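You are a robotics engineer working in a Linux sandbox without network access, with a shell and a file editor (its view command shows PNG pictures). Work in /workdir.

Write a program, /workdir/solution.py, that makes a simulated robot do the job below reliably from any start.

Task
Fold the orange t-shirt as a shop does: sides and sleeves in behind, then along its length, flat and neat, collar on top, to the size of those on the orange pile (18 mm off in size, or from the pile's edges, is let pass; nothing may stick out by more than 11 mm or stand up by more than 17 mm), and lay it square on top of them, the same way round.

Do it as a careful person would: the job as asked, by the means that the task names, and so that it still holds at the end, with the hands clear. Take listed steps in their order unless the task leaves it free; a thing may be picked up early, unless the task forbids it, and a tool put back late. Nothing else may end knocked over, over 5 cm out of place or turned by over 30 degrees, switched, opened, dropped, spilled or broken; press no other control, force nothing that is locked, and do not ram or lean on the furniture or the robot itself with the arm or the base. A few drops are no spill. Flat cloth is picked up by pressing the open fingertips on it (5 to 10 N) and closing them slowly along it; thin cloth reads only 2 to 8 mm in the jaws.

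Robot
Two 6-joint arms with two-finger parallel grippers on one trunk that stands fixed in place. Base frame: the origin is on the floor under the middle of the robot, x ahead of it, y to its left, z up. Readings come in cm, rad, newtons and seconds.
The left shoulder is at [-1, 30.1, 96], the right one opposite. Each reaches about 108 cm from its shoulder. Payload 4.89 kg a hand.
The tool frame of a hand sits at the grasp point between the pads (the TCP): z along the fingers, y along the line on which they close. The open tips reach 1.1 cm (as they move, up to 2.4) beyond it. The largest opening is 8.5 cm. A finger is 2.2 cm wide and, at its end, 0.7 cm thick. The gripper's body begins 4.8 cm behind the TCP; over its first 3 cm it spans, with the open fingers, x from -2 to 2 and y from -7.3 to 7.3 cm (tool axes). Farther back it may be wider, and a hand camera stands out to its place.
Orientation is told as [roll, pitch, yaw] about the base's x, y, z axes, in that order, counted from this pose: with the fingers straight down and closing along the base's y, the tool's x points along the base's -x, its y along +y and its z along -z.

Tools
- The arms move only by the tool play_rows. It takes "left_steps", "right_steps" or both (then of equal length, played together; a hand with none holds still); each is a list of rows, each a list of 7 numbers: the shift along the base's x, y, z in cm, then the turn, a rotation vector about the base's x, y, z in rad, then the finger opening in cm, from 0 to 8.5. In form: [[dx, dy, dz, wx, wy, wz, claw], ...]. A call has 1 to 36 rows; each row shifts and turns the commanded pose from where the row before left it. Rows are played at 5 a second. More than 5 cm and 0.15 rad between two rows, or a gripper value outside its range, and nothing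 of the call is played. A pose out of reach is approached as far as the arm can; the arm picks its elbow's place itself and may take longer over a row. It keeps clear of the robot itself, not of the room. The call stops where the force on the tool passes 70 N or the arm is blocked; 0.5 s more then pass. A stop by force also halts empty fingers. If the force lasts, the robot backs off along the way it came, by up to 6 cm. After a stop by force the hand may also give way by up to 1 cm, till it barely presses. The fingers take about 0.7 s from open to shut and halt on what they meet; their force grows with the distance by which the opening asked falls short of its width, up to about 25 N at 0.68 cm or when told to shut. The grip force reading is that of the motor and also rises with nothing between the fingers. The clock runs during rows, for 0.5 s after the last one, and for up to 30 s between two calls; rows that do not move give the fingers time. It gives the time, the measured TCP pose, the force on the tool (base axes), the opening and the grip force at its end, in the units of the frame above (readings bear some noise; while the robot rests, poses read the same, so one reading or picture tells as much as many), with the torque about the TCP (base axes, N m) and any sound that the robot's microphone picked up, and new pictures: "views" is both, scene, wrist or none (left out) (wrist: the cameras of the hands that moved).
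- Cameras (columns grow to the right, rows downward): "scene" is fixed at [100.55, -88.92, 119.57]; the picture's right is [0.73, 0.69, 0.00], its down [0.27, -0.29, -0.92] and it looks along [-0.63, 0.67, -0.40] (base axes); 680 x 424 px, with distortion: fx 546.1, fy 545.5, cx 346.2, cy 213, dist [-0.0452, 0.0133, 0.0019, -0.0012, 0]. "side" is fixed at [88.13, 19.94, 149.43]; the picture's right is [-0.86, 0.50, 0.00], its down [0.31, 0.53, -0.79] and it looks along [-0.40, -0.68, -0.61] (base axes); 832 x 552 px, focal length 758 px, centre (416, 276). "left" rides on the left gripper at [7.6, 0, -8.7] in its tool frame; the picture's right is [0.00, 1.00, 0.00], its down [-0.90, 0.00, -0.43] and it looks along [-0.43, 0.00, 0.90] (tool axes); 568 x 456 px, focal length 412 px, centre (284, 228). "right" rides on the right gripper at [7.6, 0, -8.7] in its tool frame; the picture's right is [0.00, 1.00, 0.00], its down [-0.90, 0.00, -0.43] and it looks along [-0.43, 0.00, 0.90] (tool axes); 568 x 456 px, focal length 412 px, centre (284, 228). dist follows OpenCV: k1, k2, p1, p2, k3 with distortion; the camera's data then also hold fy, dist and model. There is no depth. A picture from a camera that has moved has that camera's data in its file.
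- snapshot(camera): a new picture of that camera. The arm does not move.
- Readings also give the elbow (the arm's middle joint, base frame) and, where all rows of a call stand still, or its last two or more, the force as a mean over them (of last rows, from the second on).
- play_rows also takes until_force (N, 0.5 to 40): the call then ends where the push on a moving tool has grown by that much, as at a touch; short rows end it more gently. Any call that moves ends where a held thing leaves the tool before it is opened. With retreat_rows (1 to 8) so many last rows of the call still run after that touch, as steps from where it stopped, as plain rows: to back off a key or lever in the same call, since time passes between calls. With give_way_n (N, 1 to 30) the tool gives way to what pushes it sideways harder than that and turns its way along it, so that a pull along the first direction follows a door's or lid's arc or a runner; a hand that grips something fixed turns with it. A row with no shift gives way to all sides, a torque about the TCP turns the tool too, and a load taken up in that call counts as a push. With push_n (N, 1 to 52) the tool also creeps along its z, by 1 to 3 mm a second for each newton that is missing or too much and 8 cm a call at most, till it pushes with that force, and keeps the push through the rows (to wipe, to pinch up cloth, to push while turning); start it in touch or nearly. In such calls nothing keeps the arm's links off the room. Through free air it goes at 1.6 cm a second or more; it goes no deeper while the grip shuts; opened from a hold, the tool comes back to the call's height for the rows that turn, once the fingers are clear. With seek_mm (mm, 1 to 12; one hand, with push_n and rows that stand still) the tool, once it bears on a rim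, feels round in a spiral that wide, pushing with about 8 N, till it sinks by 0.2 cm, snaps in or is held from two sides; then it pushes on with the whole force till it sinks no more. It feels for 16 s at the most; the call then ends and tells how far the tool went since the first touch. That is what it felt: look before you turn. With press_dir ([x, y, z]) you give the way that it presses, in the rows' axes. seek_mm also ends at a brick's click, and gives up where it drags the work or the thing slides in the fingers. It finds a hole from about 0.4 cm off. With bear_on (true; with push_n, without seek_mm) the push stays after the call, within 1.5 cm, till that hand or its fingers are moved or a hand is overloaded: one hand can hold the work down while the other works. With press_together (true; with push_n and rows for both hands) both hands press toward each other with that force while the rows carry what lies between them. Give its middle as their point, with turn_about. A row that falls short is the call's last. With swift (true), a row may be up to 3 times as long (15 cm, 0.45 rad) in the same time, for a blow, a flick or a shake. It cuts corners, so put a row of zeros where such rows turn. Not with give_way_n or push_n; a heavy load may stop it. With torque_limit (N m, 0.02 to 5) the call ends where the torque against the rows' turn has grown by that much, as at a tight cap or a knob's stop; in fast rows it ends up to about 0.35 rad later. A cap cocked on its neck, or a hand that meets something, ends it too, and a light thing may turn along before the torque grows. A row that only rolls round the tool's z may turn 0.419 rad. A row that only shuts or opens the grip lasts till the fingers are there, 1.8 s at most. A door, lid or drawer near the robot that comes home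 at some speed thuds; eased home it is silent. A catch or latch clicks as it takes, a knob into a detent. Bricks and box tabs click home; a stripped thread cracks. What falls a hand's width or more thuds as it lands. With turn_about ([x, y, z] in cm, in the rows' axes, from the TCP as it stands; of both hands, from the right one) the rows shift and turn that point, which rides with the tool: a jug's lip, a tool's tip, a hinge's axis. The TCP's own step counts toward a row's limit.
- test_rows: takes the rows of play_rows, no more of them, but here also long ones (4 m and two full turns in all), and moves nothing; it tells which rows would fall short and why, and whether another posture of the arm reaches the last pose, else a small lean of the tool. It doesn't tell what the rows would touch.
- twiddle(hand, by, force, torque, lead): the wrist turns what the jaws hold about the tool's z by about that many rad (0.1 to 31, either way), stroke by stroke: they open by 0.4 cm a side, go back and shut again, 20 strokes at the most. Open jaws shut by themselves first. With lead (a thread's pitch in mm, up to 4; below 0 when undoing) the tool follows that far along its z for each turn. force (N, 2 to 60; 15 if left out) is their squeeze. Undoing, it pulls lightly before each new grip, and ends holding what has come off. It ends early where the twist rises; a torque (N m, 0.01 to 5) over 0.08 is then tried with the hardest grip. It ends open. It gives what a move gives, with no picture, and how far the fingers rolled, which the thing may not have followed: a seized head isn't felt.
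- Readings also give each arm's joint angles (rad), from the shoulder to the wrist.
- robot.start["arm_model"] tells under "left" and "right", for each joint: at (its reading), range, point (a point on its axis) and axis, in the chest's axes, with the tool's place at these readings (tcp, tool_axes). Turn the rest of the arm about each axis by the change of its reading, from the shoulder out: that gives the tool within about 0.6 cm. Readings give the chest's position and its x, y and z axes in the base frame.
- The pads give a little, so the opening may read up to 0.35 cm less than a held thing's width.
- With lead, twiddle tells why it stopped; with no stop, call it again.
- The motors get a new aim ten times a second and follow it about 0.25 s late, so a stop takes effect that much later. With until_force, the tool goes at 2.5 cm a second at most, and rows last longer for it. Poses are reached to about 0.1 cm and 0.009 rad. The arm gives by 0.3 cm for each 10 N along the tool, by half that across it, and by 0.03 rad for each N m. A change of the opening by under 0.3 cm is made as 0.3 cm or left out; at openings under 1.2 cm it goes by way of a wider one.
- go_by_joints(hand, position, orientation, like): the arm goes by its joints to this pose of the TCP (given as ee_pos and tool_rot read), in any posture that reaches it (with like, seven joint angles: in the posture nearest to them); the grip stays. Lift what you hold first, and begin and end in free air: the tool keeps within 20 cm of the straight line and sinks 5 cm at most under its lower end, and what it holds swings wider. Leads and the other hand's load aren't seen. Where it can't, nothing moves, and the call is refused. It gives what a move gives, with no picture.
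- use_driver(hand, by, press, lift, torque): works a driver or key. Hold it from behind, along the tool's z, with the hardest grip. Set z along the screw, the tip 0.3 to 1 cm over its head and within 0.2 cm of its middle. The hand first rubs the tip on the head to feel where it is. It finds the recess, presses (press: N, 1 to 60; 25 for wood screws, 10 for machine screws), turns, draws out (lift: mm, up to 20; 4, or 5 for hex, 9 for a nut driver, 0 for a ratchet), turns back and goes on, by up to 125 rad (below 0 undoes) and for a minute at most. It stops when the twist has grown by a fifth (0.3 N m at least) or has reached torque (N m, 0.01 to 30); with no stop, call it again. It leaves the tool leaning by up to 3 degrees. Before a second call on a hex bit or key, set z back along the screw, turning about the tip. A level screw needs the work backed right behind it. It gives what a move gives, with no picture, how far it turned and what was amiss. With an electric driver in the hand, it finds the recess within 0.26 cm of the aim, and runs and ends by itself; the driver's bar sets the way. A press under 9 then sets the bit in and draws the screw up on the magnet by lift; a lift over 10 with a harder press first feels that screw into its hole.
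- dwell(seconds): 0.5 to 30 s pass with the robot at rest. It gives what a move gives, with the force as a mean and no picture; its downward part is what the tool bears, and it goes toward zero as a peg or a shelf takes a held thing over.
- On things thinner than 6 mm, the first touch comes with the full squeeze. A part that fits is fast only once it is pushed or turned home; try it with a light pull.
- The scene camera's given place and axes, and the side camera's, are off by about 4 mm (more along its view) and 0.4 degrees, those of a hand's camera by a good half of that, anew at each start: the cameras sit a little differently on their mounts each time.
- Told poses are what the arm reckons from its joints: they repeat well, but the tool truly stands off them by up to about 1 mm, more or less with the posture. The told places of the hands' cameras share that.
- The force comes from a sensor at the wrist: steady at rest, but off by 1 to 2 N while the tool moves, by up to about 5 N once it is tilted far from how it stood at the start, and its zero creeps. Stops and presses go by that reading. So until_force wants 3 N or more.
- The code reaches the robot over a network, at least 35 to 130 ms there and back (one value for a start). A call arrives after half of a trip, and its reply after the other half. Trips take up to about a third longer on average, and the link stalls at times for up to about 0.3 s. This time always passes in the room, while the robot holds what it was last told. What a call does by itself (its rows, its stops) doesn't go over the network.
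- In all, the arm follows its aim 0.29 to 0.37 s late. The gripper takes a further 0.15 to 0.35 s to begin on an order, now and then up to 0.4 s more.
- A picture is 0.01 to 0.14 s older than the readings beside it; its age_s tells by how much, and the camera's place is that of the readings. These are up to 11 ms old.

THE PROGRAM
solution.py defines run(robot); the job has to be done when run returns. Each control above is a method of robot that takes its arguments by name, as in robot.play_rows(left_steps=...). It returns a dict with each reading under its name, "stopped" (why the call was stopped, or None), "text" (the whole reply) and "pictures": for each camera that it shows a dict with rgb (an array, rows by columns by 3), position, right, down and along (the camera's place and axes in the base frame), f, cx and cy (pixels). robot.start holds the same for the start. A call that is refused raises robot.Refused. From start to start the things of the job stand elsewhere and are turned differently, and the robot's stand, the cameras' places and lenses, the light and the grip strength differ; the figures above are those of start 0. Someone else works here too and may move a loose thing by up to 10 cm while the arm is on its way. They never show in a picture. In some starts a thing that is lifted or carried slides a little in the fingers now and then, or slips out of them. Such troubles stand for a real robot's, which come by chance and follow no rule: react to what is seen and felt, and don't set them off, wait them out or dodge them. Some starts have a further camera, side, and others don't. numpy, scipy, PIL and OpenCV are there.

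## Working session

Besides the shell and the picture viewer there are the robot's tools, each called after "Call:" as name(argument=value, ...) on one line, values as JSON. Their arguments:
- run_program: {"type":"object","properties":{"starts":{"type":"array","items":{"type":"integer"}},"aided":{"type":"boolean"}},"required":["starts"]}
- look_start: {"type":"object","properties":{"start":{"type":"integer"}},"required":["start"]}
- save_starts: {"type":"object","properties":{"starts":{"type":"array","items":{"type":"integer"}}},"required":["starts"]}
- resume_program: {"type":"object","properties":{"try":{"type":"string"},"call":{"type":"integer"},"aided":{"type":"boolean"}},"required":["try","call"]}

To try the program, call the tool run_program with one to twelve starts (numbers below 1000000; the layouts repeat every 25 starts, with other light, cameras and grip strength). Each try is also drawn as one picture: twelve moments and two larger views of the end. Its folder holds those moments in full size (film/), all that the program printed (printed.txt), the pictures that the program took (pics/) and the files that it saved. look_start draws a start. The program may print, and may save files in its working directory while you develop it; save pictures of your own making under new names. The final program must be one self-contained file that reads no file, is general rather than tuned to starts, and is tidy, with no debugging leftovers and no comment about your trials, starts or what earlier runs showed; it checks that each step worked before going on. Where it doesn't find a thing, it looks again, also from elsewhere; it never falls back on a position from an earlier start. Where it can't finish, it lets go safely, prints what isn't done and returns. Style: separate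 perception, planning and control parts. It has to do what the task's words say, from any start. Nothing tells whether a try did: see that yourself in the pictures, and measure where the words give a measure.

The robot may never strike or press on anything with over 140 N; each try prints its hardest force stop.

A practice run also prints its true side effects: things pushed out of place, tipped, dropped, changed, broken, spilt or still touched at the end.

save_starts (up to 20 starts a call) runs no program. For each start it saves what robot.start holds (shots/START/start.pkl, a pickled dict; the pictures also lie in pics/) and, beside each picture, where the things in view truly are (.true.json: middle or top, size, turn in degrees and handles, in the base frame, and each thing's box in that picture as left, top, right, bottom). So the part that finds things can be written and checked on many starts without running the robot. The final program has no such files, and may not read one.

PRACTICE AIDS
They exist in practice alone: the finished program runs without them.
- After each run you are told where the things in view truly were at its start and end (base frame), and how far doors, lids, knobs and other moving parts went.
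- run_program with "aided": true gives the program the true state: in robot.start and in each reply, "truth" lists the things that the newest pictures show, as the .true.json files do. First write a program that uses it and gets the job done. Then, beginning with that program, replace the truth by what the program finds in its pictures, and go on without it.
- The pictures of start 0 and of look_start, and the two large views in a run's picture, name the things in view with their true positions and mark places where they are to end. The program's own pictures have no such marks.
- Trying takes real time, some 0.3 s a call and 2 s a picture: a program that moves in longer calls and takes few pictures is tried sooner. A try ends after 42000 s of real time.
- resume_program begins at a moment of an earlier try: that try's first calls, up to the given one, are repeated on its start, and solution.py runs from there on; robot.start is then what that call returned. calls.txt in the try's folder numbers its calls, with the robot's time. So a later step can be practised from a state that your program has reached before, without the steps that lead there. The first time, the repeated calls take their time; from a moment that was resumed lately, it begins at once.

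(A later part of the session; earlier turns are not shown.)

```bash
cd /workdir && cat dev/p_plan.py | head -420
```

```text
# ---------------------------------------------------------------- planning
ARM_BASE = {"left": np.array([6.0, 42.0]), "right": np.array([6.0, -42.0])}
SHOULDER_Z, SHOULDER_ASIDE, UPPER_ARM, FOREARM = 96.0, 13.8, 42.5, 39.1
WRIST_ASIDE, WRIST_AHEAD, TOOL_LENGTH = 13.4, 10.0, 24.2
TIP_LENGTH, WIDE_OPEN = 2.4, 8.5
LEANS = np.array(sorted(np.arange(-0.7, 1.41, 0.05), key=abs))
NO_TILT, TOO_AWKWARD = np.zeros(2), 13.0


def attitude(yaw=0.0, tilt=NO_TILT):
    """Tool turn: fingers down, yawed, then leaned so that they point along `tilt`, by its length."""
    return Rotation.from_rotvec([tilt[1], -tilt[0], 0]) * Rotation.from_rotvec(UP * yaw)


def finger_direction(tilt):
    lean = np.linalg.norm(tilt, axis=-1)
    return at_height(unit(tilt) * np.sin(lean)[..., None], -np.cos(lean))


class Posture:
    """How an arm stands with its shut fingertips at places; its joints are told from the arm's base."""

    def __init__(self, hand, tips, tilts):
        self.side, self.tips, self.base = SIDE[hand], tips, at_height(ARM_BASE[hand], SHOULDER_Z)
        fingers = finger_direction(tilts)
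        self.wrist = tips - (TOOL_LENGTH + TIP_LENGTH) * fingers - self.base
        self.radius = np.hypot(self.wrist[..., 0], self.wrist[..., 1])
        self.outward = at_height(heading(angle_of(self.wrist) + self.side * np.arcsin(np.minimum(WRIST_ASIDE / self.radius, 1))), 0)
        self.joint = self.wrist - WRIST_AHEAD * unit(np.cross(np.cross(UP, self.outward), -fingers))
        self.span = np.hypot((self.joint * self.outward).sum(-1), self.joint[..., 2])

    def margin(self):
        """How many cm the arm has to spare."""
        return np.minimum(UPPER_ARM + FOREARM - self.span, self.radius - np.interp(self.tips[..., 2], (95, 125), (27, 20)))

    def room_for(self, other):
        """How far the other arm's hand and wrist stay from this upper arm."""
        bend = np.arccos(np.minimum((UPPER_ARM ** 2 + self.span ** 2 - FOREARM ** 2) / (2 * UPPER_ARM * self.span), 1))
        rise = (np.arcsin(self.joint[..., 2] / self.span) + bend)[..., None]
        way = np.cos(rise) * self.outward + np.sin(rise) * UP
        shoulder = self.base - self.side * SHOULDER_ASIDE * np.cross(UP, self.outward)
        parts = other.base + np.array([other.joint, other.wrist, (other.wrist + other.tips - other.base) / 2]) - shoulder
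        return distance(parts, np.clip((parts * way).sum(-1, keepdims=True), 0, UPPER_ARM) * way).min(0)


def easy_tilt(hand, tips, wanted=NO_TILT, pinch_yaw=None):
    """The tilts nearest to the wanted one with which a hand gets to places, and the cm then lacking.

    For a pinch the hand leans only across its fingers' way, so that both of them touch."""
    tips = np.asarray(tips, float)[..., None, :]
    way, spare = unit(tips[..., :2] - ARM_BASE[hand]), 2.0
    if pinch_yaw is not None:
        way, spare = heading(pinch_yaw) * np.sign(way @ heading(pinch_yaw))[..., None], 0.8
    tilts = wanted + LEANS[:, None] * way
    margins = np.minimum(Posture(hand, tips, tilts).margin(), spare)
    best = margins.argmax(-1)[..., None]
    return np.take_along_axis(tilts, best[..., None], -2)[..., 0, :], spare - np.take_along_axis(margins, best, -1)[..., 0]


def splay(tip, tips):
    """The tilt that keeps a wrist away from the other one when the hands work close together."""
    offset = (np.sum(tips, 0) - len(tips) * np.asarray(tip))[:2]
    return unit(offset) * np.clip((26 - np.linalg.norm(offset)) / 55, 0, 0.2)


def strain(tips, lean_cost):
    """How awkward places are for the hands, given by hand; from TOO_AWKWARD on they can hardly be reached."""
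    cost, postures = 0.0, []
    for hand, places in tips.items():
        tilts, lacking = easy_tilt(hand, places)
        cost += lean_cost * np.linalg.norm(tilts, axis=-1) + 6 * lacking
        postures.append(Posture(hand, places, tilts))
    return cost + sum(4 * np.maximum(18.5 - a.room_for(b), 0) for a, b in itertools.permutations(postures, 2))


def pair_strain(left, right, z):
    """How awkward it is to pinch at two places at once."""
    slant = np.abs(wrap(angle_of(left - right) - np.pi / 2))
    return (strain({"left": at_height(left, z), "right": at_height(right, z)}, 30)
            + 8 * np.maximum(slant - 0.9, 0) ** 2 + 100 * np.maximum(slant - 1.65, 0))


def wrist_roll(hand, xy, yaw):
    """About how far a yaw takes the last joint from the middle of its range."""
    offset = np.asarray(xy) - ARM_BASE[hand]
    return yaw - angle_of(offset) - SIDE[hand] * np.arcsin(min(WRIST_ASIDE / np.linalg.norm(offset), 1))


@dataclass
class Table:
    z: float
    near: float
    far: float
    left: float


@dataclass
class Grasp:
    """A pinch at `xy` that raises a ridge of cloth, on a support `level` above the table.

    With `sweep`, one finger stays at xy and the other comes along that way to meet it, starting `dip` lower."""
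    xy: np.ndarray
    ridge: np.ndarray
    opening: float = 3.6
    thickness: float = 0.3
    sweep: tuple = (0.0, 0.0)
    dip: float = 0.0
    force: float = 6.0
    level: float = 0.0


@dataclass
class Release:
    """The fingers open while the hands move `shift` along a way; then they stroke the pinched edge down along it."""
    way: tuple = (0.0, 0.0)
    opening: float = 3.2
    shift: float = 0.0
    stroke: float = 1.7


@dataclass
class Move:
    """Pinch, lift, part the hands by up to `slack` till the cloth is taut, lay and let go.

    `lift` and `lay` list (place of the fingertips, yaw) for each hand. The shirt ends round `outcome`,
    its edges about `height` above the table and, where that is known, its collar toward `up`."""
    name: str
    grasps: dict
    yaws: dict
    lift: dict
    lay: dict
    release: Release
    outcome: np.ndarray
    height: float = 0.5
    up: np.ndarray = None
    slack: float = 0.0
    lift_speed: float = 22.0
    lay_speed: float = 19.0

    def feasible(self, table):
        """Whether the arms get everywhere without being in each other's way."""
        tips = {hand: np.array([at_height(grasp.xy, table.z), *(tip for tip, _ in self.lift.get(hand, []) + self.lay[hand])])
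                for hand, grasp in self.grasps.items()}
        return strain(tips, 0).max() < TOO_AWKWARD


def by_cost(options):
    return sorted(options, key=lambda option: option[0])


def cheapest(options):
    """The choice with the least cost out of (cost, choice), or None."""
    return by_cost(options)[0][1] if options else None


def tip_grasp(corner):
    """Takes a corner between the fingers, from both its sides."""
    return Grasp(corner.tip + 1.9 * corner.inward, corner.inward, 4.6)


def edge_grasp(edge_point, inward, ridge, depth, thickness=0.3):
    """One finger pins the cloth and the other sweeps its edge up."""
    return Grasp(edge_point + depth * inward, ridge, depth + 1.3, thickness, inward)


def either_way_strain(a, b, z):
    """The strain of two pinches if each goes to the hand that it suits."""
    return np.minimum(pair_strain(a, b, z), pair_strain(b, a, z))


def pinch_strain(grasps, table):
    overhang = sum(20 * max(table.near + 1 - g.xy[0], 0) for g in grasps.values())
    if len(grasps) == 2:
        return overhang + pair_strain(grasps["left"].xy, grasps["right"].xy, table.z)
    return overhang + strain({hand: at_height(g.xy, table.z) for hand, g in grasps.items()}, 30)


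def choose_yaws(grasps, ends, table):
    """The yaw for each pinch that suits the wrist, also where the hand ends (place, added yaw), cameras apart.

    It departs from the ridge's line only where the hand has to lean."""
    yaws = {}
    for hand, grasp in grasps.items():
        end, turn = ends[hand]
        apart = sum(unit(grasp.xy - g.xy) * 40 / max(distance(grasp.xy, g.xy), 10) for g in grasps.values())

        def cost(yaw):
            roll = max(abs(wrist_roll(hand, grasp.xy, yaw)), abs(wrist_roll(hand, end, yaw + turn)))
            return 0.3 * roll + 30 * max(roll - 2.8, 0) + heading(yaw) @ apart

        def unease(twist):
            tilt, lacking = easy_tilt(hand, at_height(grasp.xy, table.z + grasp.level), pinch_yaw=angle_of(grasp.ridge) + twist)
            return abs(twist) + 1.5 * np.linalg.norm(tilt) + 2 * lacking

        line = angle_of(grasp.ridge) + min(np.linspace(-1.5, 1.5, 31), key=unease)
        yaws[hand] = min(wrap(line, np.pi) + np.pi * np.arange(-1, 2), key=cost)
    return yaws


@dataclass
class Hang:
    """How the shirt hangs from hands a gap apart; points are (toward the left hand, down).

    `sequels` lists the choices for what follows, each as pairs of points to pinch."""
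    gap: float
    outline: np.ndarray
    sequels: np.ndarray

    @property
    def depth(self):
        return self.outline[:, 1].max()


def hang_between(left, right, sequels, spare_gap):
    """The hang of the shirt from two of its points."""
    line = Frame((left + right) / 2, normal_of(right - left))

    def hung(points):
        local = line.local(points)
        return np.stack([local[..., 0], np.abs(local[..., 1])], -1)

    return Hang(distance(left, right) + spare_gap, hung(OUTLINE), hung(np.array(sequels)))


ROUGH_HANG = Hang(56, np.array([(-28, 0), (28, 0), (-18, 36), (18, 36), (0, 38)]),
                  np.array([[[(-26, 0), (26, 0)], [(-9, 33), (9, 33)]]]))
STRING_HANG = Hang(0, np.array([(-5, -2), (5, -2), (-13, 40), (13, 40), (-10, 54), (10, 54)]), np.array([[[(0, 0), (0, 52)]]]))
LAY_EXTRA, LAY_HEIGHT = 3.0, 1.3


@dataclass
class Lay:
    """Where the hands end (their middle), the way they drag, and the way from the right one to the left."""
    end: np.ndarray
    drag: np.ndarray
    across: np.ndarray
    cost: float = 0.0


def choose_lay(hands, hang, ways, table, pile, outlook=None):
    """The best place to lay the shirt down. `ways` lists (angle of the drag, angle from right hand to left, cost).

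    `outlook` gives a further cost for the most promising places."""
    ends = np.meshgrid(np.arange(table.near, table.far, 2.5), np.arange(pile.frame.origin[1], table.left, 3.0))
    ends = np.stack(ends, -1).reshape(-1, 2)
    held_line = np.linspace((-0.5, 0), (0.5, 0), 6) * hang.gap
    spots = np.vstack([hang.outline, (hang.outline + np.roll(hang.outline, 1, 0)) / 2, held_line, hang.outline / 2])
    options = []
    for drag_angle, across_angle, cost in ways:
        drag, across = heading(drag_angle), heading(across_angle)

        def laid(points, ends):
            return ends[:, None] + points[:, :1] * across - points[:, 1:] * drag

        cloth = laid(spots, ends)
        room = np.min([cloth[..., 0] - table.near - 4, table.far - 8 - cloth[..., 0], table.left - 3 - cloth[..., 1],
                       pile.outside(cloth) - 6.5], axis=0).min(1)
        keep = np.argsort(-np.minimum(room, 0), kind="stable")[:max(40, (room > -3).sum())]
        costs = cost + np.interp(room[keep], (-100, -3, 0, 6), (1500, 14, 2, 0))
        for back, height, lean_cost in ((0, LAY_HEIGHT, 6), (hang.depth + LAY_EXTRA, hang.depth + 2, 2)):
            middle = at_height(ends[keep] - back * drag, table.z + height)
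            costs += strain({hand: middle + at_height(SIDE[hand] * across * hang.gap / 2, 0) for hand in hands}, lean_cost)
        sequel_costs = []
        for sequel in hang.sequels:
            pairs = [laid(pair, ends[keep]).swapaxes(0, 1) for pair in sequel]
            sequel_costs.append(sum(either_way_strain(a, b, table.z) for a, b in pairs))
        costs += 0.6 * np.min(sequel_costs, 0) + 0.1 * np.mean(sequel_costs, 0)
        options.append((costs.min(), Lay(ends[keep][costs.argmin()], drag, across, costs.min())))
    if outlook:
        options = [(cost + 0.7 * outlook(lay, table, pile), lay) for cost, lay in by_cost(options)[:8]]
    return cheapest(options)


def pair_ways(senses, turns=range(-60, 61, 10), best_turn=0):
    """Ways to lay with both hands, turned by degrees: sense -1 drags toward the robot, +1 away from it."""
    return [(turn + (np.pi if sense < 0 else 0), turn + np.pi / 2, 4 * (turn - np.radians(best_turn)) ** 2 + 0.5 * sense)
            for sense in senses for turn in np.radians(turns)]


STRING_WAYS = [(sign * np.pi / 2 + turn, turn, 8 * turn ** 2) for sign in (1, -1) for turn in (-0.3, 0, 0.3)]


def turning_sense(left, right, bulk):
    """The sense of the lay that turns a shirt over which is taken at two places, with its bulk at a third."""
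    return 1 if normal_of(left - right) @ (bulk - right) < 0 else -1


class Hold:
    """Hands that carry the shirt as one: they keep their gap and swing round to the line of a lay."""

    def __init__(self, grasps, lay, table, spare_gap=0.0):
        self.start = np.mean([g.xy for g in grasps.values()], 0)
        if len(grasps) == 2:
            line = grasps["left"].xy - grasps["right"].xy
            self.gap, self.bearing = np.linalg.norm(line) + spare_gap, angle_of(line)
            self.swing = wrap(angle_of(lay.across) - self.bearing)
            self.turns = {h: self.swing + wrap(angle_of(-SIDE[h] * line) - angle_of(g.ridge)) for h, g in grasps.items()}
        else:
            self.gap = self.bearing = self.swing = 0.0
            self.turns = {h: wrap(angle_of(-lay.drag) - angle_of(g.ridge), np.pi) for h, g in grasps.items()}
        ends = {h: (lay.end + SIDE[h] * lay.across * self.gap / 2, self.turns[h]) for h in grasps}
        self.yaws = choose_yaws(grasps, ends, table)

    def routes(self, path):
        """The hands' routes along a path of (their middle, z, share of the swing done)."""
        return {hand: [(at_height(middle + SIDE[hand] * self.gap / 2 * heading(self.bearing + share * self.swing), z),
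                        yaw + share * self.turns[hand]) for middle, z, share in path] for hand, yaw in self.yaws.items()}


def hanging_move(name, grasps, middle, hang, lay, table):
    """Lifts the shirt over its middle till it hangs free, then draws it down onto the table."""
    hold, high = Hold(grasps, lay, table, -0.5), table.z + hang.depth + 2
    level = table.z + max(g.level for g in grasps.values())
    top = lay.end - (hang.depth + LAY_EXTRA) * lay.drag
    lift = [(hold.start, level + 3, 0), (hold.start + 0.6 * (middle - hold.start), level + 0.55 * (high - level), 0),
            (middle + 0.2 * (top - middle), high, 0.25), (top, high, 1)]
    descent = [(hang.depth + LAY_EXTRA, hang.depth + 2), *((LAY_EXTRA + k * hang.depth, 1 + k * hang.depth) for k in (0.75, 0.5, 0.25)),
               (LAY_EXTRA + 1, LAY_HEIGHT + 1.2), (0, LAY_HEIGHT)]
    descent = [(lay.end - back * lay.drag, table.z + height, 1) for back, height in descent]
    slack = max(hang.gap - hold.gap, 0.5) if len(grasps) == 2 else 0.0
    return Move(name, grasps, hold.yaws, hold.routes(lift), hold.routes(descent), Release(lay.drag),
                lay.end - hang.depth / 2 * lay.drag, slack=slack)


def string_move(cloth, table, pile, origin, shunned):
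    """One hand lifts the shirt by a tip far from `origin` and draws it out along the table: its far end is then a corner."""
    lays = {hand: choose_lay([hand], STRING_HANG, STRING_WAYS, table, pile) for hand in HANDS}
    options = []
    for corner, hand in itertools.product(cloth.corners, HANDS):
        grasps = {hand: tip_grasp(corner)}
        cost = lays[hand].cost + pinch_strain(grasps, table) + 40 * corner.fill - 0.7 * distance(corner.tip, origin)
        cost += 15 * sum(distance(corner.tip, xy) < 5 for xy in shunned) + 30 * (pile.outside(corner.tip) < 4.5)
        options.append((cost, (grasps, lays[hand])))
    grasps, lay = cheapest(options)
    return hanging_move("string", grasps, cloth.middle, STRING_HANG, lay, table)


def unstack_move(xy, level, table, pile):
    """The right hand takes the shirt off the pile and draws it out along the table."""
    grasps = {"right": Grasp(xy, pile.frame.side, 5.0, 1.0, level=level)}
    return hanging_move("string", grasps, xy, STRING_HANG, choose_lay(["right"], STRING_HANG, STRING_WAYS, table, pile), table)


def ends_move(cloth, table, pile):
    """Both hands take a drawn-out shirt by its ends; None if it is too short for that."""
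    ends = cheapest([(25 * (a.fill + b.fill) - distance(a.tip, b.tip), (a, b)) for a, b in itertools.permutations(cloth.corners, 2)
                     if a.tip[1] > b.tip[1] + 15 and distance(a.tip, b.tip) > 39])
    if ends is None:
        return None
    lay = choose_lay(HANDS, ROUGH_HANG, pair_ways((-1, 1)), table, pile)
    return hanging_move("ends", dict(zip(HANDS, map(tip_grasp, ends))), cloth.middle, ROUGH_HANG, lay, table)


def key_grasp(cloth, drape, key, partner):
    """The pinch at a hem or cuff corner of a drape and its doubt; None if the corner isn't laid bare."""
    expected = drape.place(key)
    inward = unit(drape.place(key + 3 * unit(SHIRT_MIDDLE + (0, 4) - key)) - expected)
    near_crease = abs(drape.beyond_crease(key)) < 5
    if not near_crease and outside_shirt(drape.mirrored(key[None]))[0] < 1.5:
        return None
    doubts = [(0.35 * distance(c.tip, expected) + 2 * (1 - c.inward @ inward) + 12 * max(c.fill - 0.27, 0), i)
              for i, c in enumerate(cloth.corners) if distance(c.tip, expected) < 9]
    if not doubts:
        return None
    doubt, index = min(doubts)
    corner = cloth.corners[index]
    if near_crease or drape.match < 0.83 or doubt > 1.8 or key[1] > 0:
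        return tip_grasp(corner), doubt
    ridge = unit(drape.place(key + unit(partner - key)) - expected)
    into = normal_of(ridge) * np.sign(normal_of(ridge) @ inward)
    along = corner.tip + 1.4 * ridge
    return edge_grasp(along + cloth.extent(Frame(along, into), 1, -1, 0, 0.8) * into, into, ridge, 2.0), doubt


def crease_options(frame, lines, table, pile):
    """The feasible (cost, move) for lines given as (hem point, shoulder point, cost)."""
    options, bulk = [], frame.world(SHIRT_MIDDLE)
    for hem, shoulder, cost in lines:
        free_side = [key * (-np.sign(hem[0]), 1) for key in (HEM_CORNER, CUFF_CORNER)]
        for a, b, lean in ((hem, shoulder, -1), (shoulder, hem, 1)):
            left, right = frame.world([a, b])
            if pair_strain(left, right, table.z) > pair_strain(right, left, table.z) + 15:
                continue
            grasps = {"left": Grasp(left, -lean * frame.up), "right": Grasp(right, lean * frame.up)}
            hang = hang_between(a, b, [[free_side, [(8, -4), (-8, -4)], [(8, 42), (-8, 42)]]], 2.0)
            ways = pair_ways([turning_sense(left, right, bulk)], lean * np.arange(20, 61, 5), lean * 40)
            lay = choose_lay(HANDS, hang, ways, table, pile)
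            move = replace(hanging_move("crease", grasps, bulk, hang, lay, table), height=0.7, up=lean * lay.across)
            if move.feasible(table):
                options.append((cost + pinch_strain(grasps, table) + lay.cost, move))
    return options


def crease_move(cloth, width, table, pile):
    """Both hands take the flat shirt on the line of the first fold and turn it face down, collar toward the robot.

    The side and its sleeve then lie folded in on its back. None unless the shirt lies flat, face up and within reach."""
    lines, line, frame = [], width / 2 + 0.2, cloth.flat_frame
    if not (frame and cloth.face_up(cloth.drapes[0])):
        return None
    for sign in (1, -1):
        hem_u = cloth.extent(frame, 0, sign, 3) - sign * (HEM_CORNER[0] - line)
        hem = np.array([hem_u, cloth.extent(frame, 1, -1, hem_u) + 1.4])
        shoulder = np.array([sign * line, cloth.extent(frame, 1, 1, sign * line) - 1.9])
        spots = sign * np.arange(9, 16, 2)
        flaw = np.abs(cloth.profile(frame, 1, 1, spots) - shirt_top(spots)).mean() + 0.5 * abs(hem[0] - shoulder[0])
        lines.append((hem, shoulder, 3 * flaw))
    return cheapest(crease_options(frame, lines, table, pile))


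def crease_outlook(lay, table, pile):
    """What the first fold would cost after the shirt is laid down by its hem."""
    lines = [(np.array([u, 1.4]), np.array([u, 42.0]), 0.0) for u in (10.5, -10.5)]
    return min((cost for cost, _ in crease_options(Frame(lay.end + 1.5 * lay.drag, -lay.drag), lines, table, pile)), default=100)


HEM_PAIR, CUFF_PAIR = (HEM_CORNER, HEM_CORNER * MIRROR), (CUFF_CORNER, CUFF_CORNER * MIRROR)
CORNER_PAIRS = [
```

```bash
cd /workdir && sed -n 420,560p dev/p_plan.py
```

```text
CORNER_PAIRS = [
    ("hem", HEM_PAIR, 0.0, [[[(u, 1), (u, 43)]] for u in (10.5, -10.5)]),
    ("cuffs", CUFF_PAIR, 2.5, [[HEM_PAIR]]),
    ("side", (HEM_CORNER, CUFF_CORNER), 5.0, [[CUFF_PAIR]]),
    ("side", (HEM_CORNER * MIRROR, CUFF_CORNER * MIRROR), 5.0, [[CUFF_PAIR]]),
]


def corner_move(cloth, table, pile, done):
    """Both hands take two neighbouring corners, at best the hem's, to lay the shirt face up; None if none are seen."""
    flat, creased = cloth.drapes
    options, recent = [], [] if cloth.flat_frame else [move.name for move in done[-2:]]
    for drape, (name, (a, b), cost, sequels) in itertools.product([flat, *creased], CORNER_PAIRS):
        taken = [key_grasp(cloth, drape, a, b), key_grasp(cloth, drape, b, a)]
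        if drape.match < 0.79 or None in taken or distance(taken[0][0].xy, taken[1][0].xy) < 17:
            continue
        if taken[0][0].xy[1] < taken[1][0].xy[1]:
            a, b, taken = b, a, taken[::-1]
        grasps = {"left": taken[0][0], "right": taken[1][0]}
        cost += 30 * (1 - drape.match) + 90 * (creased[0].match - drape.match) + taken[0][1] + taken[1][1]
        cost += 0.2 * pinch_strain(grasps, table) + 5 * recent.count(name)
        senses, face_up = (-1, 1), cloth.face_up(drape)
        if face_up is not None and name == "hem":
            senses = (turning_sense(*drape.frame.world([a, b, SHIRT_MIDDLE])) * (-1 if face_up else 1),)
        if cost < 17:
            options.append((cost, (name, grasps, hang_between(a, b, sequels, -2.5), senses)))
    for _, (name, grasps, hang, senses) in by_cost(options)[:6]:
        tried = [move.release.way for move in done[:-1] if move.name == name]
        ways = [(drag, across, cost + 10 * sum(heading(drag) @ way > 0.97 for way in tried)) for drag, across, cost in pair_ways(senses)]
        lay = choose_lay(HANDS, hang, ways, table, pile, crease_outlook if name == "hem" else None)
        move = hanging_move(name, grasps, cloth.middle, hang, lay, table)
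        if move.feasible(table):
            return move
    return None


def opening_move(cloth, width, table, pile, done, failed):
    """The next move toward the first fold, after the moves that were done and those that have failed since."""
    shunned = [g.xy for move in failed for g in move.grasps.values()]
    origin, move = cloth.middle, None
    if len(failed) < 2 and done and done[-1].name == "string":
        origin, move = next(iter(done[-1].lay.values()))[-1][0][:2], ends_move(cloth, table, pile)
    elif len(failed) < 2:
        move = crease_move(cloth, width, table, pile) or corner_move(cloth, table, pile, done)
    return move or string_move(cloth, table, pile, origin, shunned)


def fold_move(name, grasps, targets, arcs, table, **details):
    """Gives two pinches to the hands that they suit and carries them to targets on arcs of (share of the way, height)."""
    def cost(order):
        return sum(pair_strain(*(places[i] for i in order), table.z) for places in ([g.xy for g in grasps], targets))

    index = dict(zip(HANDS, min(((0, 1), (1, 0)), key=cost)))
    taken = {hand: grasps[i] for hand, i in index.items()}
    yaws = choose_yaws(taken, {hand: (targets[i], 0.0) for hand, i in index.items()}, table)
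    routes = {hand: [(at_height(grasps[i].xy + share * (targets[i] - grasps[i].xy), table.z + height), yaws[hand])
                     for share, height in arcs[i]] for hand, i in index.items()}
    return Move(name, taken, yaws, {}, routes, **details)


def side_fold(cloth, frame, line, table):
    """Folds the side beyond u = line in, by its hem corner and its cuff."""
    sign, local = np.sign(line), frame.local(cloth.points)
    hem_v, outward = cloth.extent(frame, 1, -1, sign * 13.5) + 1.6, sign * local[:, 0]
    hem = frame.world((cloth.extent(frame, 0, sign, hem_v + 0.5), hem_v))
    cuff = frame.world((sign * outward.max(), local[outward > outward.max() - 1.5, 1].mean()))
    grasps = [edge_grasp(point, -sign * frame.side, frame.up, depth) for point, depth in ((hem, 2.0), (cuff, 2.8))]
    targets = [frame.world((2 * line, 0) + frame.local(g.xy) * MIRROR) for g in grasps]
    angles = np.linspace(0, np.pi, 9)[1:]
    shares = (1 - np.cos(angles)) / 2
    arcs = [list(zip(shares, 1.5 * shares + 0.375 * distance(g.xy, target) * np.sin(angles))) for g, target in zip(grasps, targets)]
    return fold_move("side fold", grasps, targets, arcs, table, release=Release(-sign * frame.side),
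                     outcome=frame.world(SHIRT_MIDDLE), height=0.8, up=frame.up, lay_speed=16)


LENGTH_FOLD_ARC = [(0.02, 2.5), (0.12, 6.3), (0.3, 9.5), (0.5, 10), (0.8, 10), (0.92, 8.4), (0.98, 5), (1, 2.2)]


def drawing_length(frame, table):
    """How far to draw a shirt along by its shoulders so that its hem comes within easy reach."""
    def cost(length):
        hem, shoulders = (frame.world([(8, v + length), (-8, v + length)]) for v in (-5, 41))
        overhang = max(table.near + 3 - shoulders[:, 0].min(), shoulders[:, 1].max() + 3 - table.left, 0)
        return either_way_strain(*hem, table.z) + 0.3 * either_way_strain(*shoulders, table.z) + 5 * overhang + 0.2 * length

    return min((0, 5, 8, 11, 14, 17, 20), key=cost)


def length_fold(cloth, frame, table):
    """Folds the shoulders down to the hem, which brings the collar on top. The low arc keeps the sleeves in place."""
    depth, grasps = 3.0, []
    for sign in (1, -1):
        u = cloth.extent(frame, 0, sign, 40) - sign * 1.9
        grasps.append(edge_grasp(frame.world((u, cloth.extent(frame, 1, 1, u, 0.3))), -frame.up, frame.side, depth, 0.7))
    held = frame.local([g.xy for g in grasps])
    drawn, span = drawing_length(frame, table), held[:, 1].mean() - depth - 0.4
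    targets = frame.world((0, drawn + 2 * held[:, 1].mean() - span) - held * MIRROR)
    arc = [(0, 1.5), (-drawn, 1.5)] * bool(drawn) + [(share * span - drawn, height) for share, height in LENGTH_FOLD_ARC]
    arc = [(way / (span - drawn), height) for way, height in arc]
    return fold_move("length fold", grasps, targets, [arc] * 2, table, release=Release(-frame.up, shift=1.6, stroke=3.0),
                     outcome=frame.world((0, 12 + drawn)), height=1.2, up=-frame.up, lay_speed=20)


def stack_move(cloth, package, pile, pile_top, table):
    """Both hands scoop up all layers of the folded shirt at its collar end, let it hang and lay it on the pile."""
    frame, depth, grasps = package.frame, 4.4, {}
    for hand in HANDS:
        u = SIDE[hand] * (package.size[0] / 2 - 2.7)
        grasps[hand] = Grasp(frame.world((u, cloth.extent(frame, 1, 1, u, 0.4) - depth)), -SIDE[hand] * frame.side,
                             depth + 1.1, 1.0, -frame.up, dip=0.45, force=10.0)
    held = frame.local([g.xy for g in grasps.values()])[:, 1].mean()
    length = held + package.size[1] / 2
    lay = Lay(pile.frame.world((0, held + 0.5)), pile.frame.up, pile.frame.side)
    hold, high, run = Hold(grasps, lay, table), pile_top + length + 3, length - 0.8
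    back, top = -0.9 * length * frame.up, lay.end - run * lay.drag
    lift = [(hold.start + back * (1 - np.cos(a)), table.z + 0.5 + length * np.sin(a), 0) for a in (0.15, 0.5, 0.9, 1.3)]
    lift += [(hold.start + back, high, 0), (top, high, 1)]
    descent = [(top + run * np.sin(a) ** 1.6 * lay.drag, pile_top + 2.2 + (length - 2.2) * abs(np.cos(a)) ** 1.6, 1)
               for a in np.linspace(0, np.pi / 2, 9)]
    return Move("stack", grasps, hold.yaws, hold.routes(lift), hold.routes(descent), Release(lay.drag, WIDE_OPEN - 0.5, stroke=0.0),
                pile.frame.origin, lift_speed=16, lay_speed=12)


def bare_spot(view, table, near):
    """The place on the table, well clear of all cloth and its edges, that is nearest to a given one."""
    x, y = np.moveaxis(MAP_XY, -1, 0)
    bare = view.seen & ~grown(view.orange, 12) & (x > table.near + 6) & (x < table.far - 20) & (y < table.left - 6)
    return min(points_of(bare)[::7], key=lambda xy: distance(xy, near))
```

```bash
cd /workdir && cat dev/c_control.py
```

```text
# ---------------------------------------------------------------- control
ROWS_PER_CALL, USUAL_TABLE_HEIGHT = 36, 74.0


def tip_length(opening):
    """How far the fingertips reach beyond the TCP at an opening."""
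    return TIP_LENGTH - (5.72 - np.sqrt(5.72 ** 2 - (opening / 2 - 0.49) ** 2))


def rows_through(poses, openings):
    """The rows that lead through poses given as (place of the shut fingertips, yaw, tilt)."""
    places = [tip - TIP_LENGTH * finger_direction(tilt) for tip, _, tilt in poses]
    turns = [attitude(yaw, tilt) for _, yaw, tilt in poses]
    return [[*(q - p), *(b * a.inv()).as_rotvec(), opening]
            for p, q, a, b, opening in zip(places, places[1:], turns, turns[1:], openings)]


class Arms:
    """Moves the two hands and keeps the newest readings."""

    def __init__(self, robot):
        self.robot = robot
        self.reading = dict(robot.start)
        self.grip = {h: 0.0 if self.reading[h + "_grip_force"] > 8 else min(self.opening(h), WIDE_OPEN) for h in HANDS}
        self.yaw = {h: self.reading[h + "_tool_rot"][2] for h in HANDS}

    def position(self, hand):
        return np.array(self.reading[hand + "_ee_pos"], float)

    def turn(self, hand):
        return Rotation.from_euler("xyz", self.reading[hand + "_tool_rot"])

    def tip(self, hand):
        return self.position(hand) + TIP_LENGTH * self.turn(hand).apply(-UP)

    def force(self, hand):
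        return np.array(self.reading[hand + "_contact_force"], float)

    def opening(self, hand):
        return float(self.reading[hand + "_opening"])

    def holds(self, hand):
        return self.grip[hand] == 0 and self.opening(hand) > 0.08

    def play(self, rows, **options):
        """Plays rows, given by hand; returns why they were stopped, or None."""
        count = len(next(iter(rows.values())))
        for first in range(0, count, ROWS_PER_CALL):
            steps = {h + "_steps": np.asarray(r, float)[first:first + ROWS_PER_CALL].tolist() for h, r in rows.items()}
            try:
                reply = self.robot.play_rows(**steps, **options)
            except self.robot.Refused as refusal:
                raise Mishap(f"a motion was refused: {refusal}") from refusal
            self.reading.update(reply)
            for hand in rows:
                played = np.array(steps[hand + "_steps"])
                expected = self.yaw[hand] + played[:, 5].sum()
                self.grip[hand], self.yaw[hand] = played[-1, 6], expected + wrap(self.present_yaw(hand) - expected)
            if reply["stopped"]:
                return reply["stopped"]
        return None

    def present_yaw(self, hand):
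        _, _, z, w = self.turn(hand).as_quat()
        return 2 * np.arctan2(z, w)

    def present_tilt(self, hand):
        swing = (self.turn(hand) * attitude(-self.present_yaw(hand))).as_rotvec()
        return np.array([-swing[1], swing[0]])

    def rows_along(self, routes, speed):
        """Rows that take hands together through lists of (tip, yaw, tilt), easing in and out."""
        stops = {h: [[*self.tip(h), self.yaw[h], *self.present_tilt(h)]] for h in routes}
        for waypoint in zip(*routes.values()):
            tips = [tip for tip, _, _ in waypoint]
            for hand, (tip, yaw, tilt) in zip(routes, waypoint):
                stops[hand].append([*tip, yaw, *easy_tilt(hand, tip, tilt + splay(tip, tips))[0]])
        stops = {h: np.array(s) for h, s in stops.items()}
        legs = np.array([np.diff(s, axis=0) for s in stops.values()])
        spans = np.maximum(np.linalg.norm(legs[..., :3], axis=-1) / (speed / 5), np.linalg.norm(legs[..., 3:], axis=-1) / 0.135)
        marks = np.concatenate([[0], np.cumsum(spans.max(0) + 1e-3)])
        pace = np.ones(int(np.ceil(marks[-1] + 1)))
        pace[[0, -1]] = 0.5
        times = np.concatenate([[0], np.cumsum(pace)]) * marks[-1] / pace.sum()
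        rows = {}
        for hand, table in stops.items():
            states = np.transpose([np.interp(times, marks, column) for column in table.T])
            rows[hand] = rows_through([(s[:3], s[3], s[4:]) for s in states], itertools.repeat(self.grip[hand]))
        return rows

    def travel(self, routes, speed=22.0):
        """Follows routes to their ends."""
        for _ in range(3):
            stopped = self.play(self.rows_along(routes, speed))
            if stopped:
                raise Mishap(stopped)
            if max(distance(self.tip(h), route[-1][0]) for h, route in routes.items()) < 1.0:
                return
            routes = {h: route[-1:] for h, route in routes.items()}
        if max(distance(self.tip(h), route[-1][0]) for h, route in routes.items()) > 5.0:
            raise Mishap("a place is out of reach")

    def picture(self, hand):
        return self.robot.snapshot(camera=hand)["pictures"][hand]


class Hands:
    """The things that the hands do."""

    def __init__(self, arms):
        self.arms, self.table_z = arms, USUAL_TABLE_HEIGHT
        self.lanes = {"left": max(arms.tip("left")[1], 20), "right": arms.tip("right")[1]}

    def raised(self, hand, height=16.0):
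        tip = self.arms.tip(hand)
        return at_height(tip, max(tip[2], self.table_z + height)), self.arms.yaw[hand], self.arms.present_tilt(hand)

    def make_way(self, *hands):
        """Takes idle hands up and out of the way."""
        rest = {"left": (44, self.lanes["left"] + 18), "right": (44, self.lanes["right"] - 8)}
        if hands:
            self.arms.travel({h: [self.raised(h), (at_height(rest[h], self.table_z + 42), 0.0, NO_TILT)] for h in hands})

    def photograph(self, places, aim):
        """Pictures from hands held at places, or as near as they reach, and turned toward the line x = aim."""
        routes = {}
        for hand, place in places.items():
            self.arms.grip[hand] = WIDE_OPEN
            tip = np.array(place, float)
            while True:
                pitch = 0.445 - np.arctan2(aim - tip[0] + 4, tip[2] + 12 - self.table_z)
                if Posture(hand, tip, np.array([-pitch, 0])).margin() > 2.2 or tip[0] < 38:
                    break
                tip -= (1.0, 0.0, 0.2)
            routes[hand] = [self.raised(hand), (tip, 0.0, np.array([-pitch, 0]))]
        with contextlib.suppress(Mishap):
            self.arms.travel(routes)
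        return [self.arms.picture(hand) for hand in places]

    def feel(self, hand, xy):
        """The level of what lies at a place, by a light touch."""
        arms = self.arms
        arms.grip[hand] = 3.0
        arms.travel({hand: [(at_height(xy, self.table_z + height), 0.0, NO_TILT) for height in (22, 10)]})
        touched = arms.play({hand: [[0, 0, -0.5, 0, 0, 0, 3.0]] * ROWS_PER_CALL}, until_force=4.0)
        z = arms.tip(hand)[2] + TIP_LENGTH - tip_length(3.0)
        arms.travel({hand: [self.raised(hand, 30)]})
        if not touched:
            raise Mishap("the table can't be felt")
        return z

    def pinch_poses(self, hand, grasp, yaw, lean, openings):
        """The tool's (tip, yaw, tilt) at each opening while the pinning finger stays in its place."""
        poses, support = [], self.table_z + grasp.level
        place, dips = at_height(grasp.xy, support), np.minimum(grasp.dip / np.maximum(openings, 0.9), 0.3)
        tilt = easy_tilt(hand, place, lean + dips[0] * np.array(grasp.sweep), yaw)[0]
        for opening, more in zip(openings, np.diff(dips, prepend=dips[0])):
            deeper = tilt + min(more, 0.14) * np.array(grasp.sweep)
            tilt = deeper if Posture(hand, place, deeper).margin() > 0.5 else tilt
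            closing = attitude(yaw, tilt).apply((0, 1, 0))
            sweep = closing * np.sign(closing[:2] @ grasp.sweep)
            middle = at_height(grasp.xy, support + grasp.thickness) - sweep * opening / 2
            if not poses:
                rise = max(support + 0.1 + abs(closing[2]) * opening / 2 - middle[2], 0)
            poses.append((middle + rise * UP + finger_direction(tilt) * (TIP_LENGTH - tip_length(opening)), yaw, tilt))
        return poses

    def pinch(self, grasps, yaws):
        """Presses the open fingertips on the cloth and shuts them."""
        arms, routes, rows = self.arms, {}, {}
        force = max(g.force for g in grasps.values())
        steps = int(np.ceil((max(g.opening for g in grasps.values()) - 1.4) / 1.65))
        for hand, grasp in grasps.items():
            arms.grip[hand] = grasp.opening
            lean = splay(grasp.xy, [g.xy for g in grasps.values()])
            openings = [*np.linspace(grasp.opening, 1.4, steps + 1), 0, 0]
            poses = self.pinch_poses(hand, grasp, yaws[hand], lean, np.maximum(openings, grasp.thickness))
            tip, yaw, tilt = poses[0]
            routes[hand] = [(tip + height * UP, yaw, tilt - lean) for height in (14, 3.5)]
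            rows[hand] = np.array(rows_through(poses, openings[1:]))
            rows[hand][:-1, 2] += 0.02
        arms.travel(routes)
        arms.play({h: [[0, 0, -0.5, 0, 0, 0, g.opening]] * 7 for h, g in grasps.items()}, until_force=force)
        for _ in range(4):
            arms.play({h: [[0, 0, 0, 0, 0, 0, g.opening]] * 3 for h, g in grasps.items()}, push_n=force)
            if min(arms.force(hand)[2] for hand in grasps) > force / 2:
                break
        arms.play(rows)
        if not all(arms.holds(hand) for hand in grasps):
            raise EmptyPinch("a pinch caught nothing")

    def pat(self, hand, places, yaw):
        """Presses cloth down lightly at places (x, y, z), one after the other."""
        arms = self.arms
        arms.grip[hand] = 1.6
        for place in places:
            arms.travel({hand: [(place + height * UP, yaw, NO_TILT) for height in (7, 1.2)]})
            arms.play({hand: [[0, 0, -0.5, 0, 0, 0, 1.6]] * 12}, until_force=6.0)
            arms.travel({hand: [(place + 7 * UP, yaw, NO_TILT)]}, 10)

    def stretch(self, slack):
        """Parts the hands till the cloth between them is taut, by `slack` at most; returns each one's shift."""
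        arms = self.arms
        line = (arms.tip("left") - arms.tip("right"))[:2]
        across, steps = at_height(unit(line), 0), int(np.ceil(slack))
        if steps > 1 and arms.play({h: [[*(SIDE[h] * across * slack / steps / 2), 0, 0, 0, 0]] * steps for h in HANDS}, until_force=3.5):
            slack = max(distance(arms.tip("left"), arms.tip("right")) - np.linalg.norm(line) - 1.2, 0.5)
        return {hand: SIDE[hand] * across * slack / 2 for hand in HANDS}

    def follow(self, routes, speed):
        """Carries the cloth along routes and checks that it is still held."""
        self.arms.travel({hand: [(tip, yaw, NO_TILT) for tip, yaw in route] for hand, route in routes.items()}, speed)
        if not all(self.arms.holds(hand) for hand in routes):
            raise Mishap("the shirt slipped out")

    def let_go(self, hands, release):
        """Opens the fingers, lifting a leaning hand so that its lower finger doesn't dig in, and rises."""
        arms, way = self.arms, at_height(release.way, 0)
        steps, rows = int(np.ceil(release.opening / 1.4)), {}
        for hand in hands:
            rise = max(abs(arms.turn(hand).apply((0, 1, 0))[2]) * release.opening / 2 - 0.3, 0.06)
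            step = (way * release.shift + rise * UP) / steps
            rows[hand] = [[*step, 0, 0, 0, release.opening * (i + 1) / steps] for i in range(steps)]
        arms.play(rows)
        exit_path = ((0.8, 0.1), (1.0, 1.0), (1.1, 4), (1.1, 9))
        routes = {hand: [(arms.tip(hand) + share * release.stroke * way + rise * UP, arms.yaw[hand], NO_TILT)
                         for share, rise in exit_path] for hand in hands}
        arms.play(arms.rows_along(routes, 8))

    def perform(self, move):
        """Carries a planned move out."""
        self.make_way(*(hand for hand in HANDS if hand not in move.grasps))
        self.pinch(move.grasps, move.yaws)
        if move.lift:
            self.follow(move.lift, move.lift_speed)
        shifts = self.stretch(move.slack) if move.slack else dict.fromkeys(HANDS, 0.0)
        self.follow({hand: [(tip + shifts[hand], yaw) for tip, yaw in route] for hand, route in move.lay.items()}, move.lay_speed)
        self.let_go(list(move.grasps), move.release)

    def put_down(self, place):
        """Lets go of whatever is still held; from higher up it is first brought low over a free place."""
        arms = self.arms
        empty = [hand for hand in HANDS if arms.grip[hand] == 0 and not arms.holds(hand)]
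        holding = [hand for hand in HANDS if arms.holds(hand)]
        if empty:
            self.let_go(empty, Release(opening=5.0))
        if holding and max(arms.tip(hand)[2] for hand in holding) > self.table_z + 14:
            self.make_way(*empty)
            shift = at_height(place - np.mean([arms.tip(hand)[:2] for hand in holding], 0), 0)
            tips = {hand: arms.tip(hand) + shift for hand in holding}
            routes = {hand: [(at_height(tip, z), arms.yaw[hand], NO_TILT) for z in (tip[2], self.table_z + 8)] for hand, tip in tips.items()}
            arms.play(arms.rows_along(routes, 18))
        if holding:
            self.let_go(holding, Release(opening=5.0))
```

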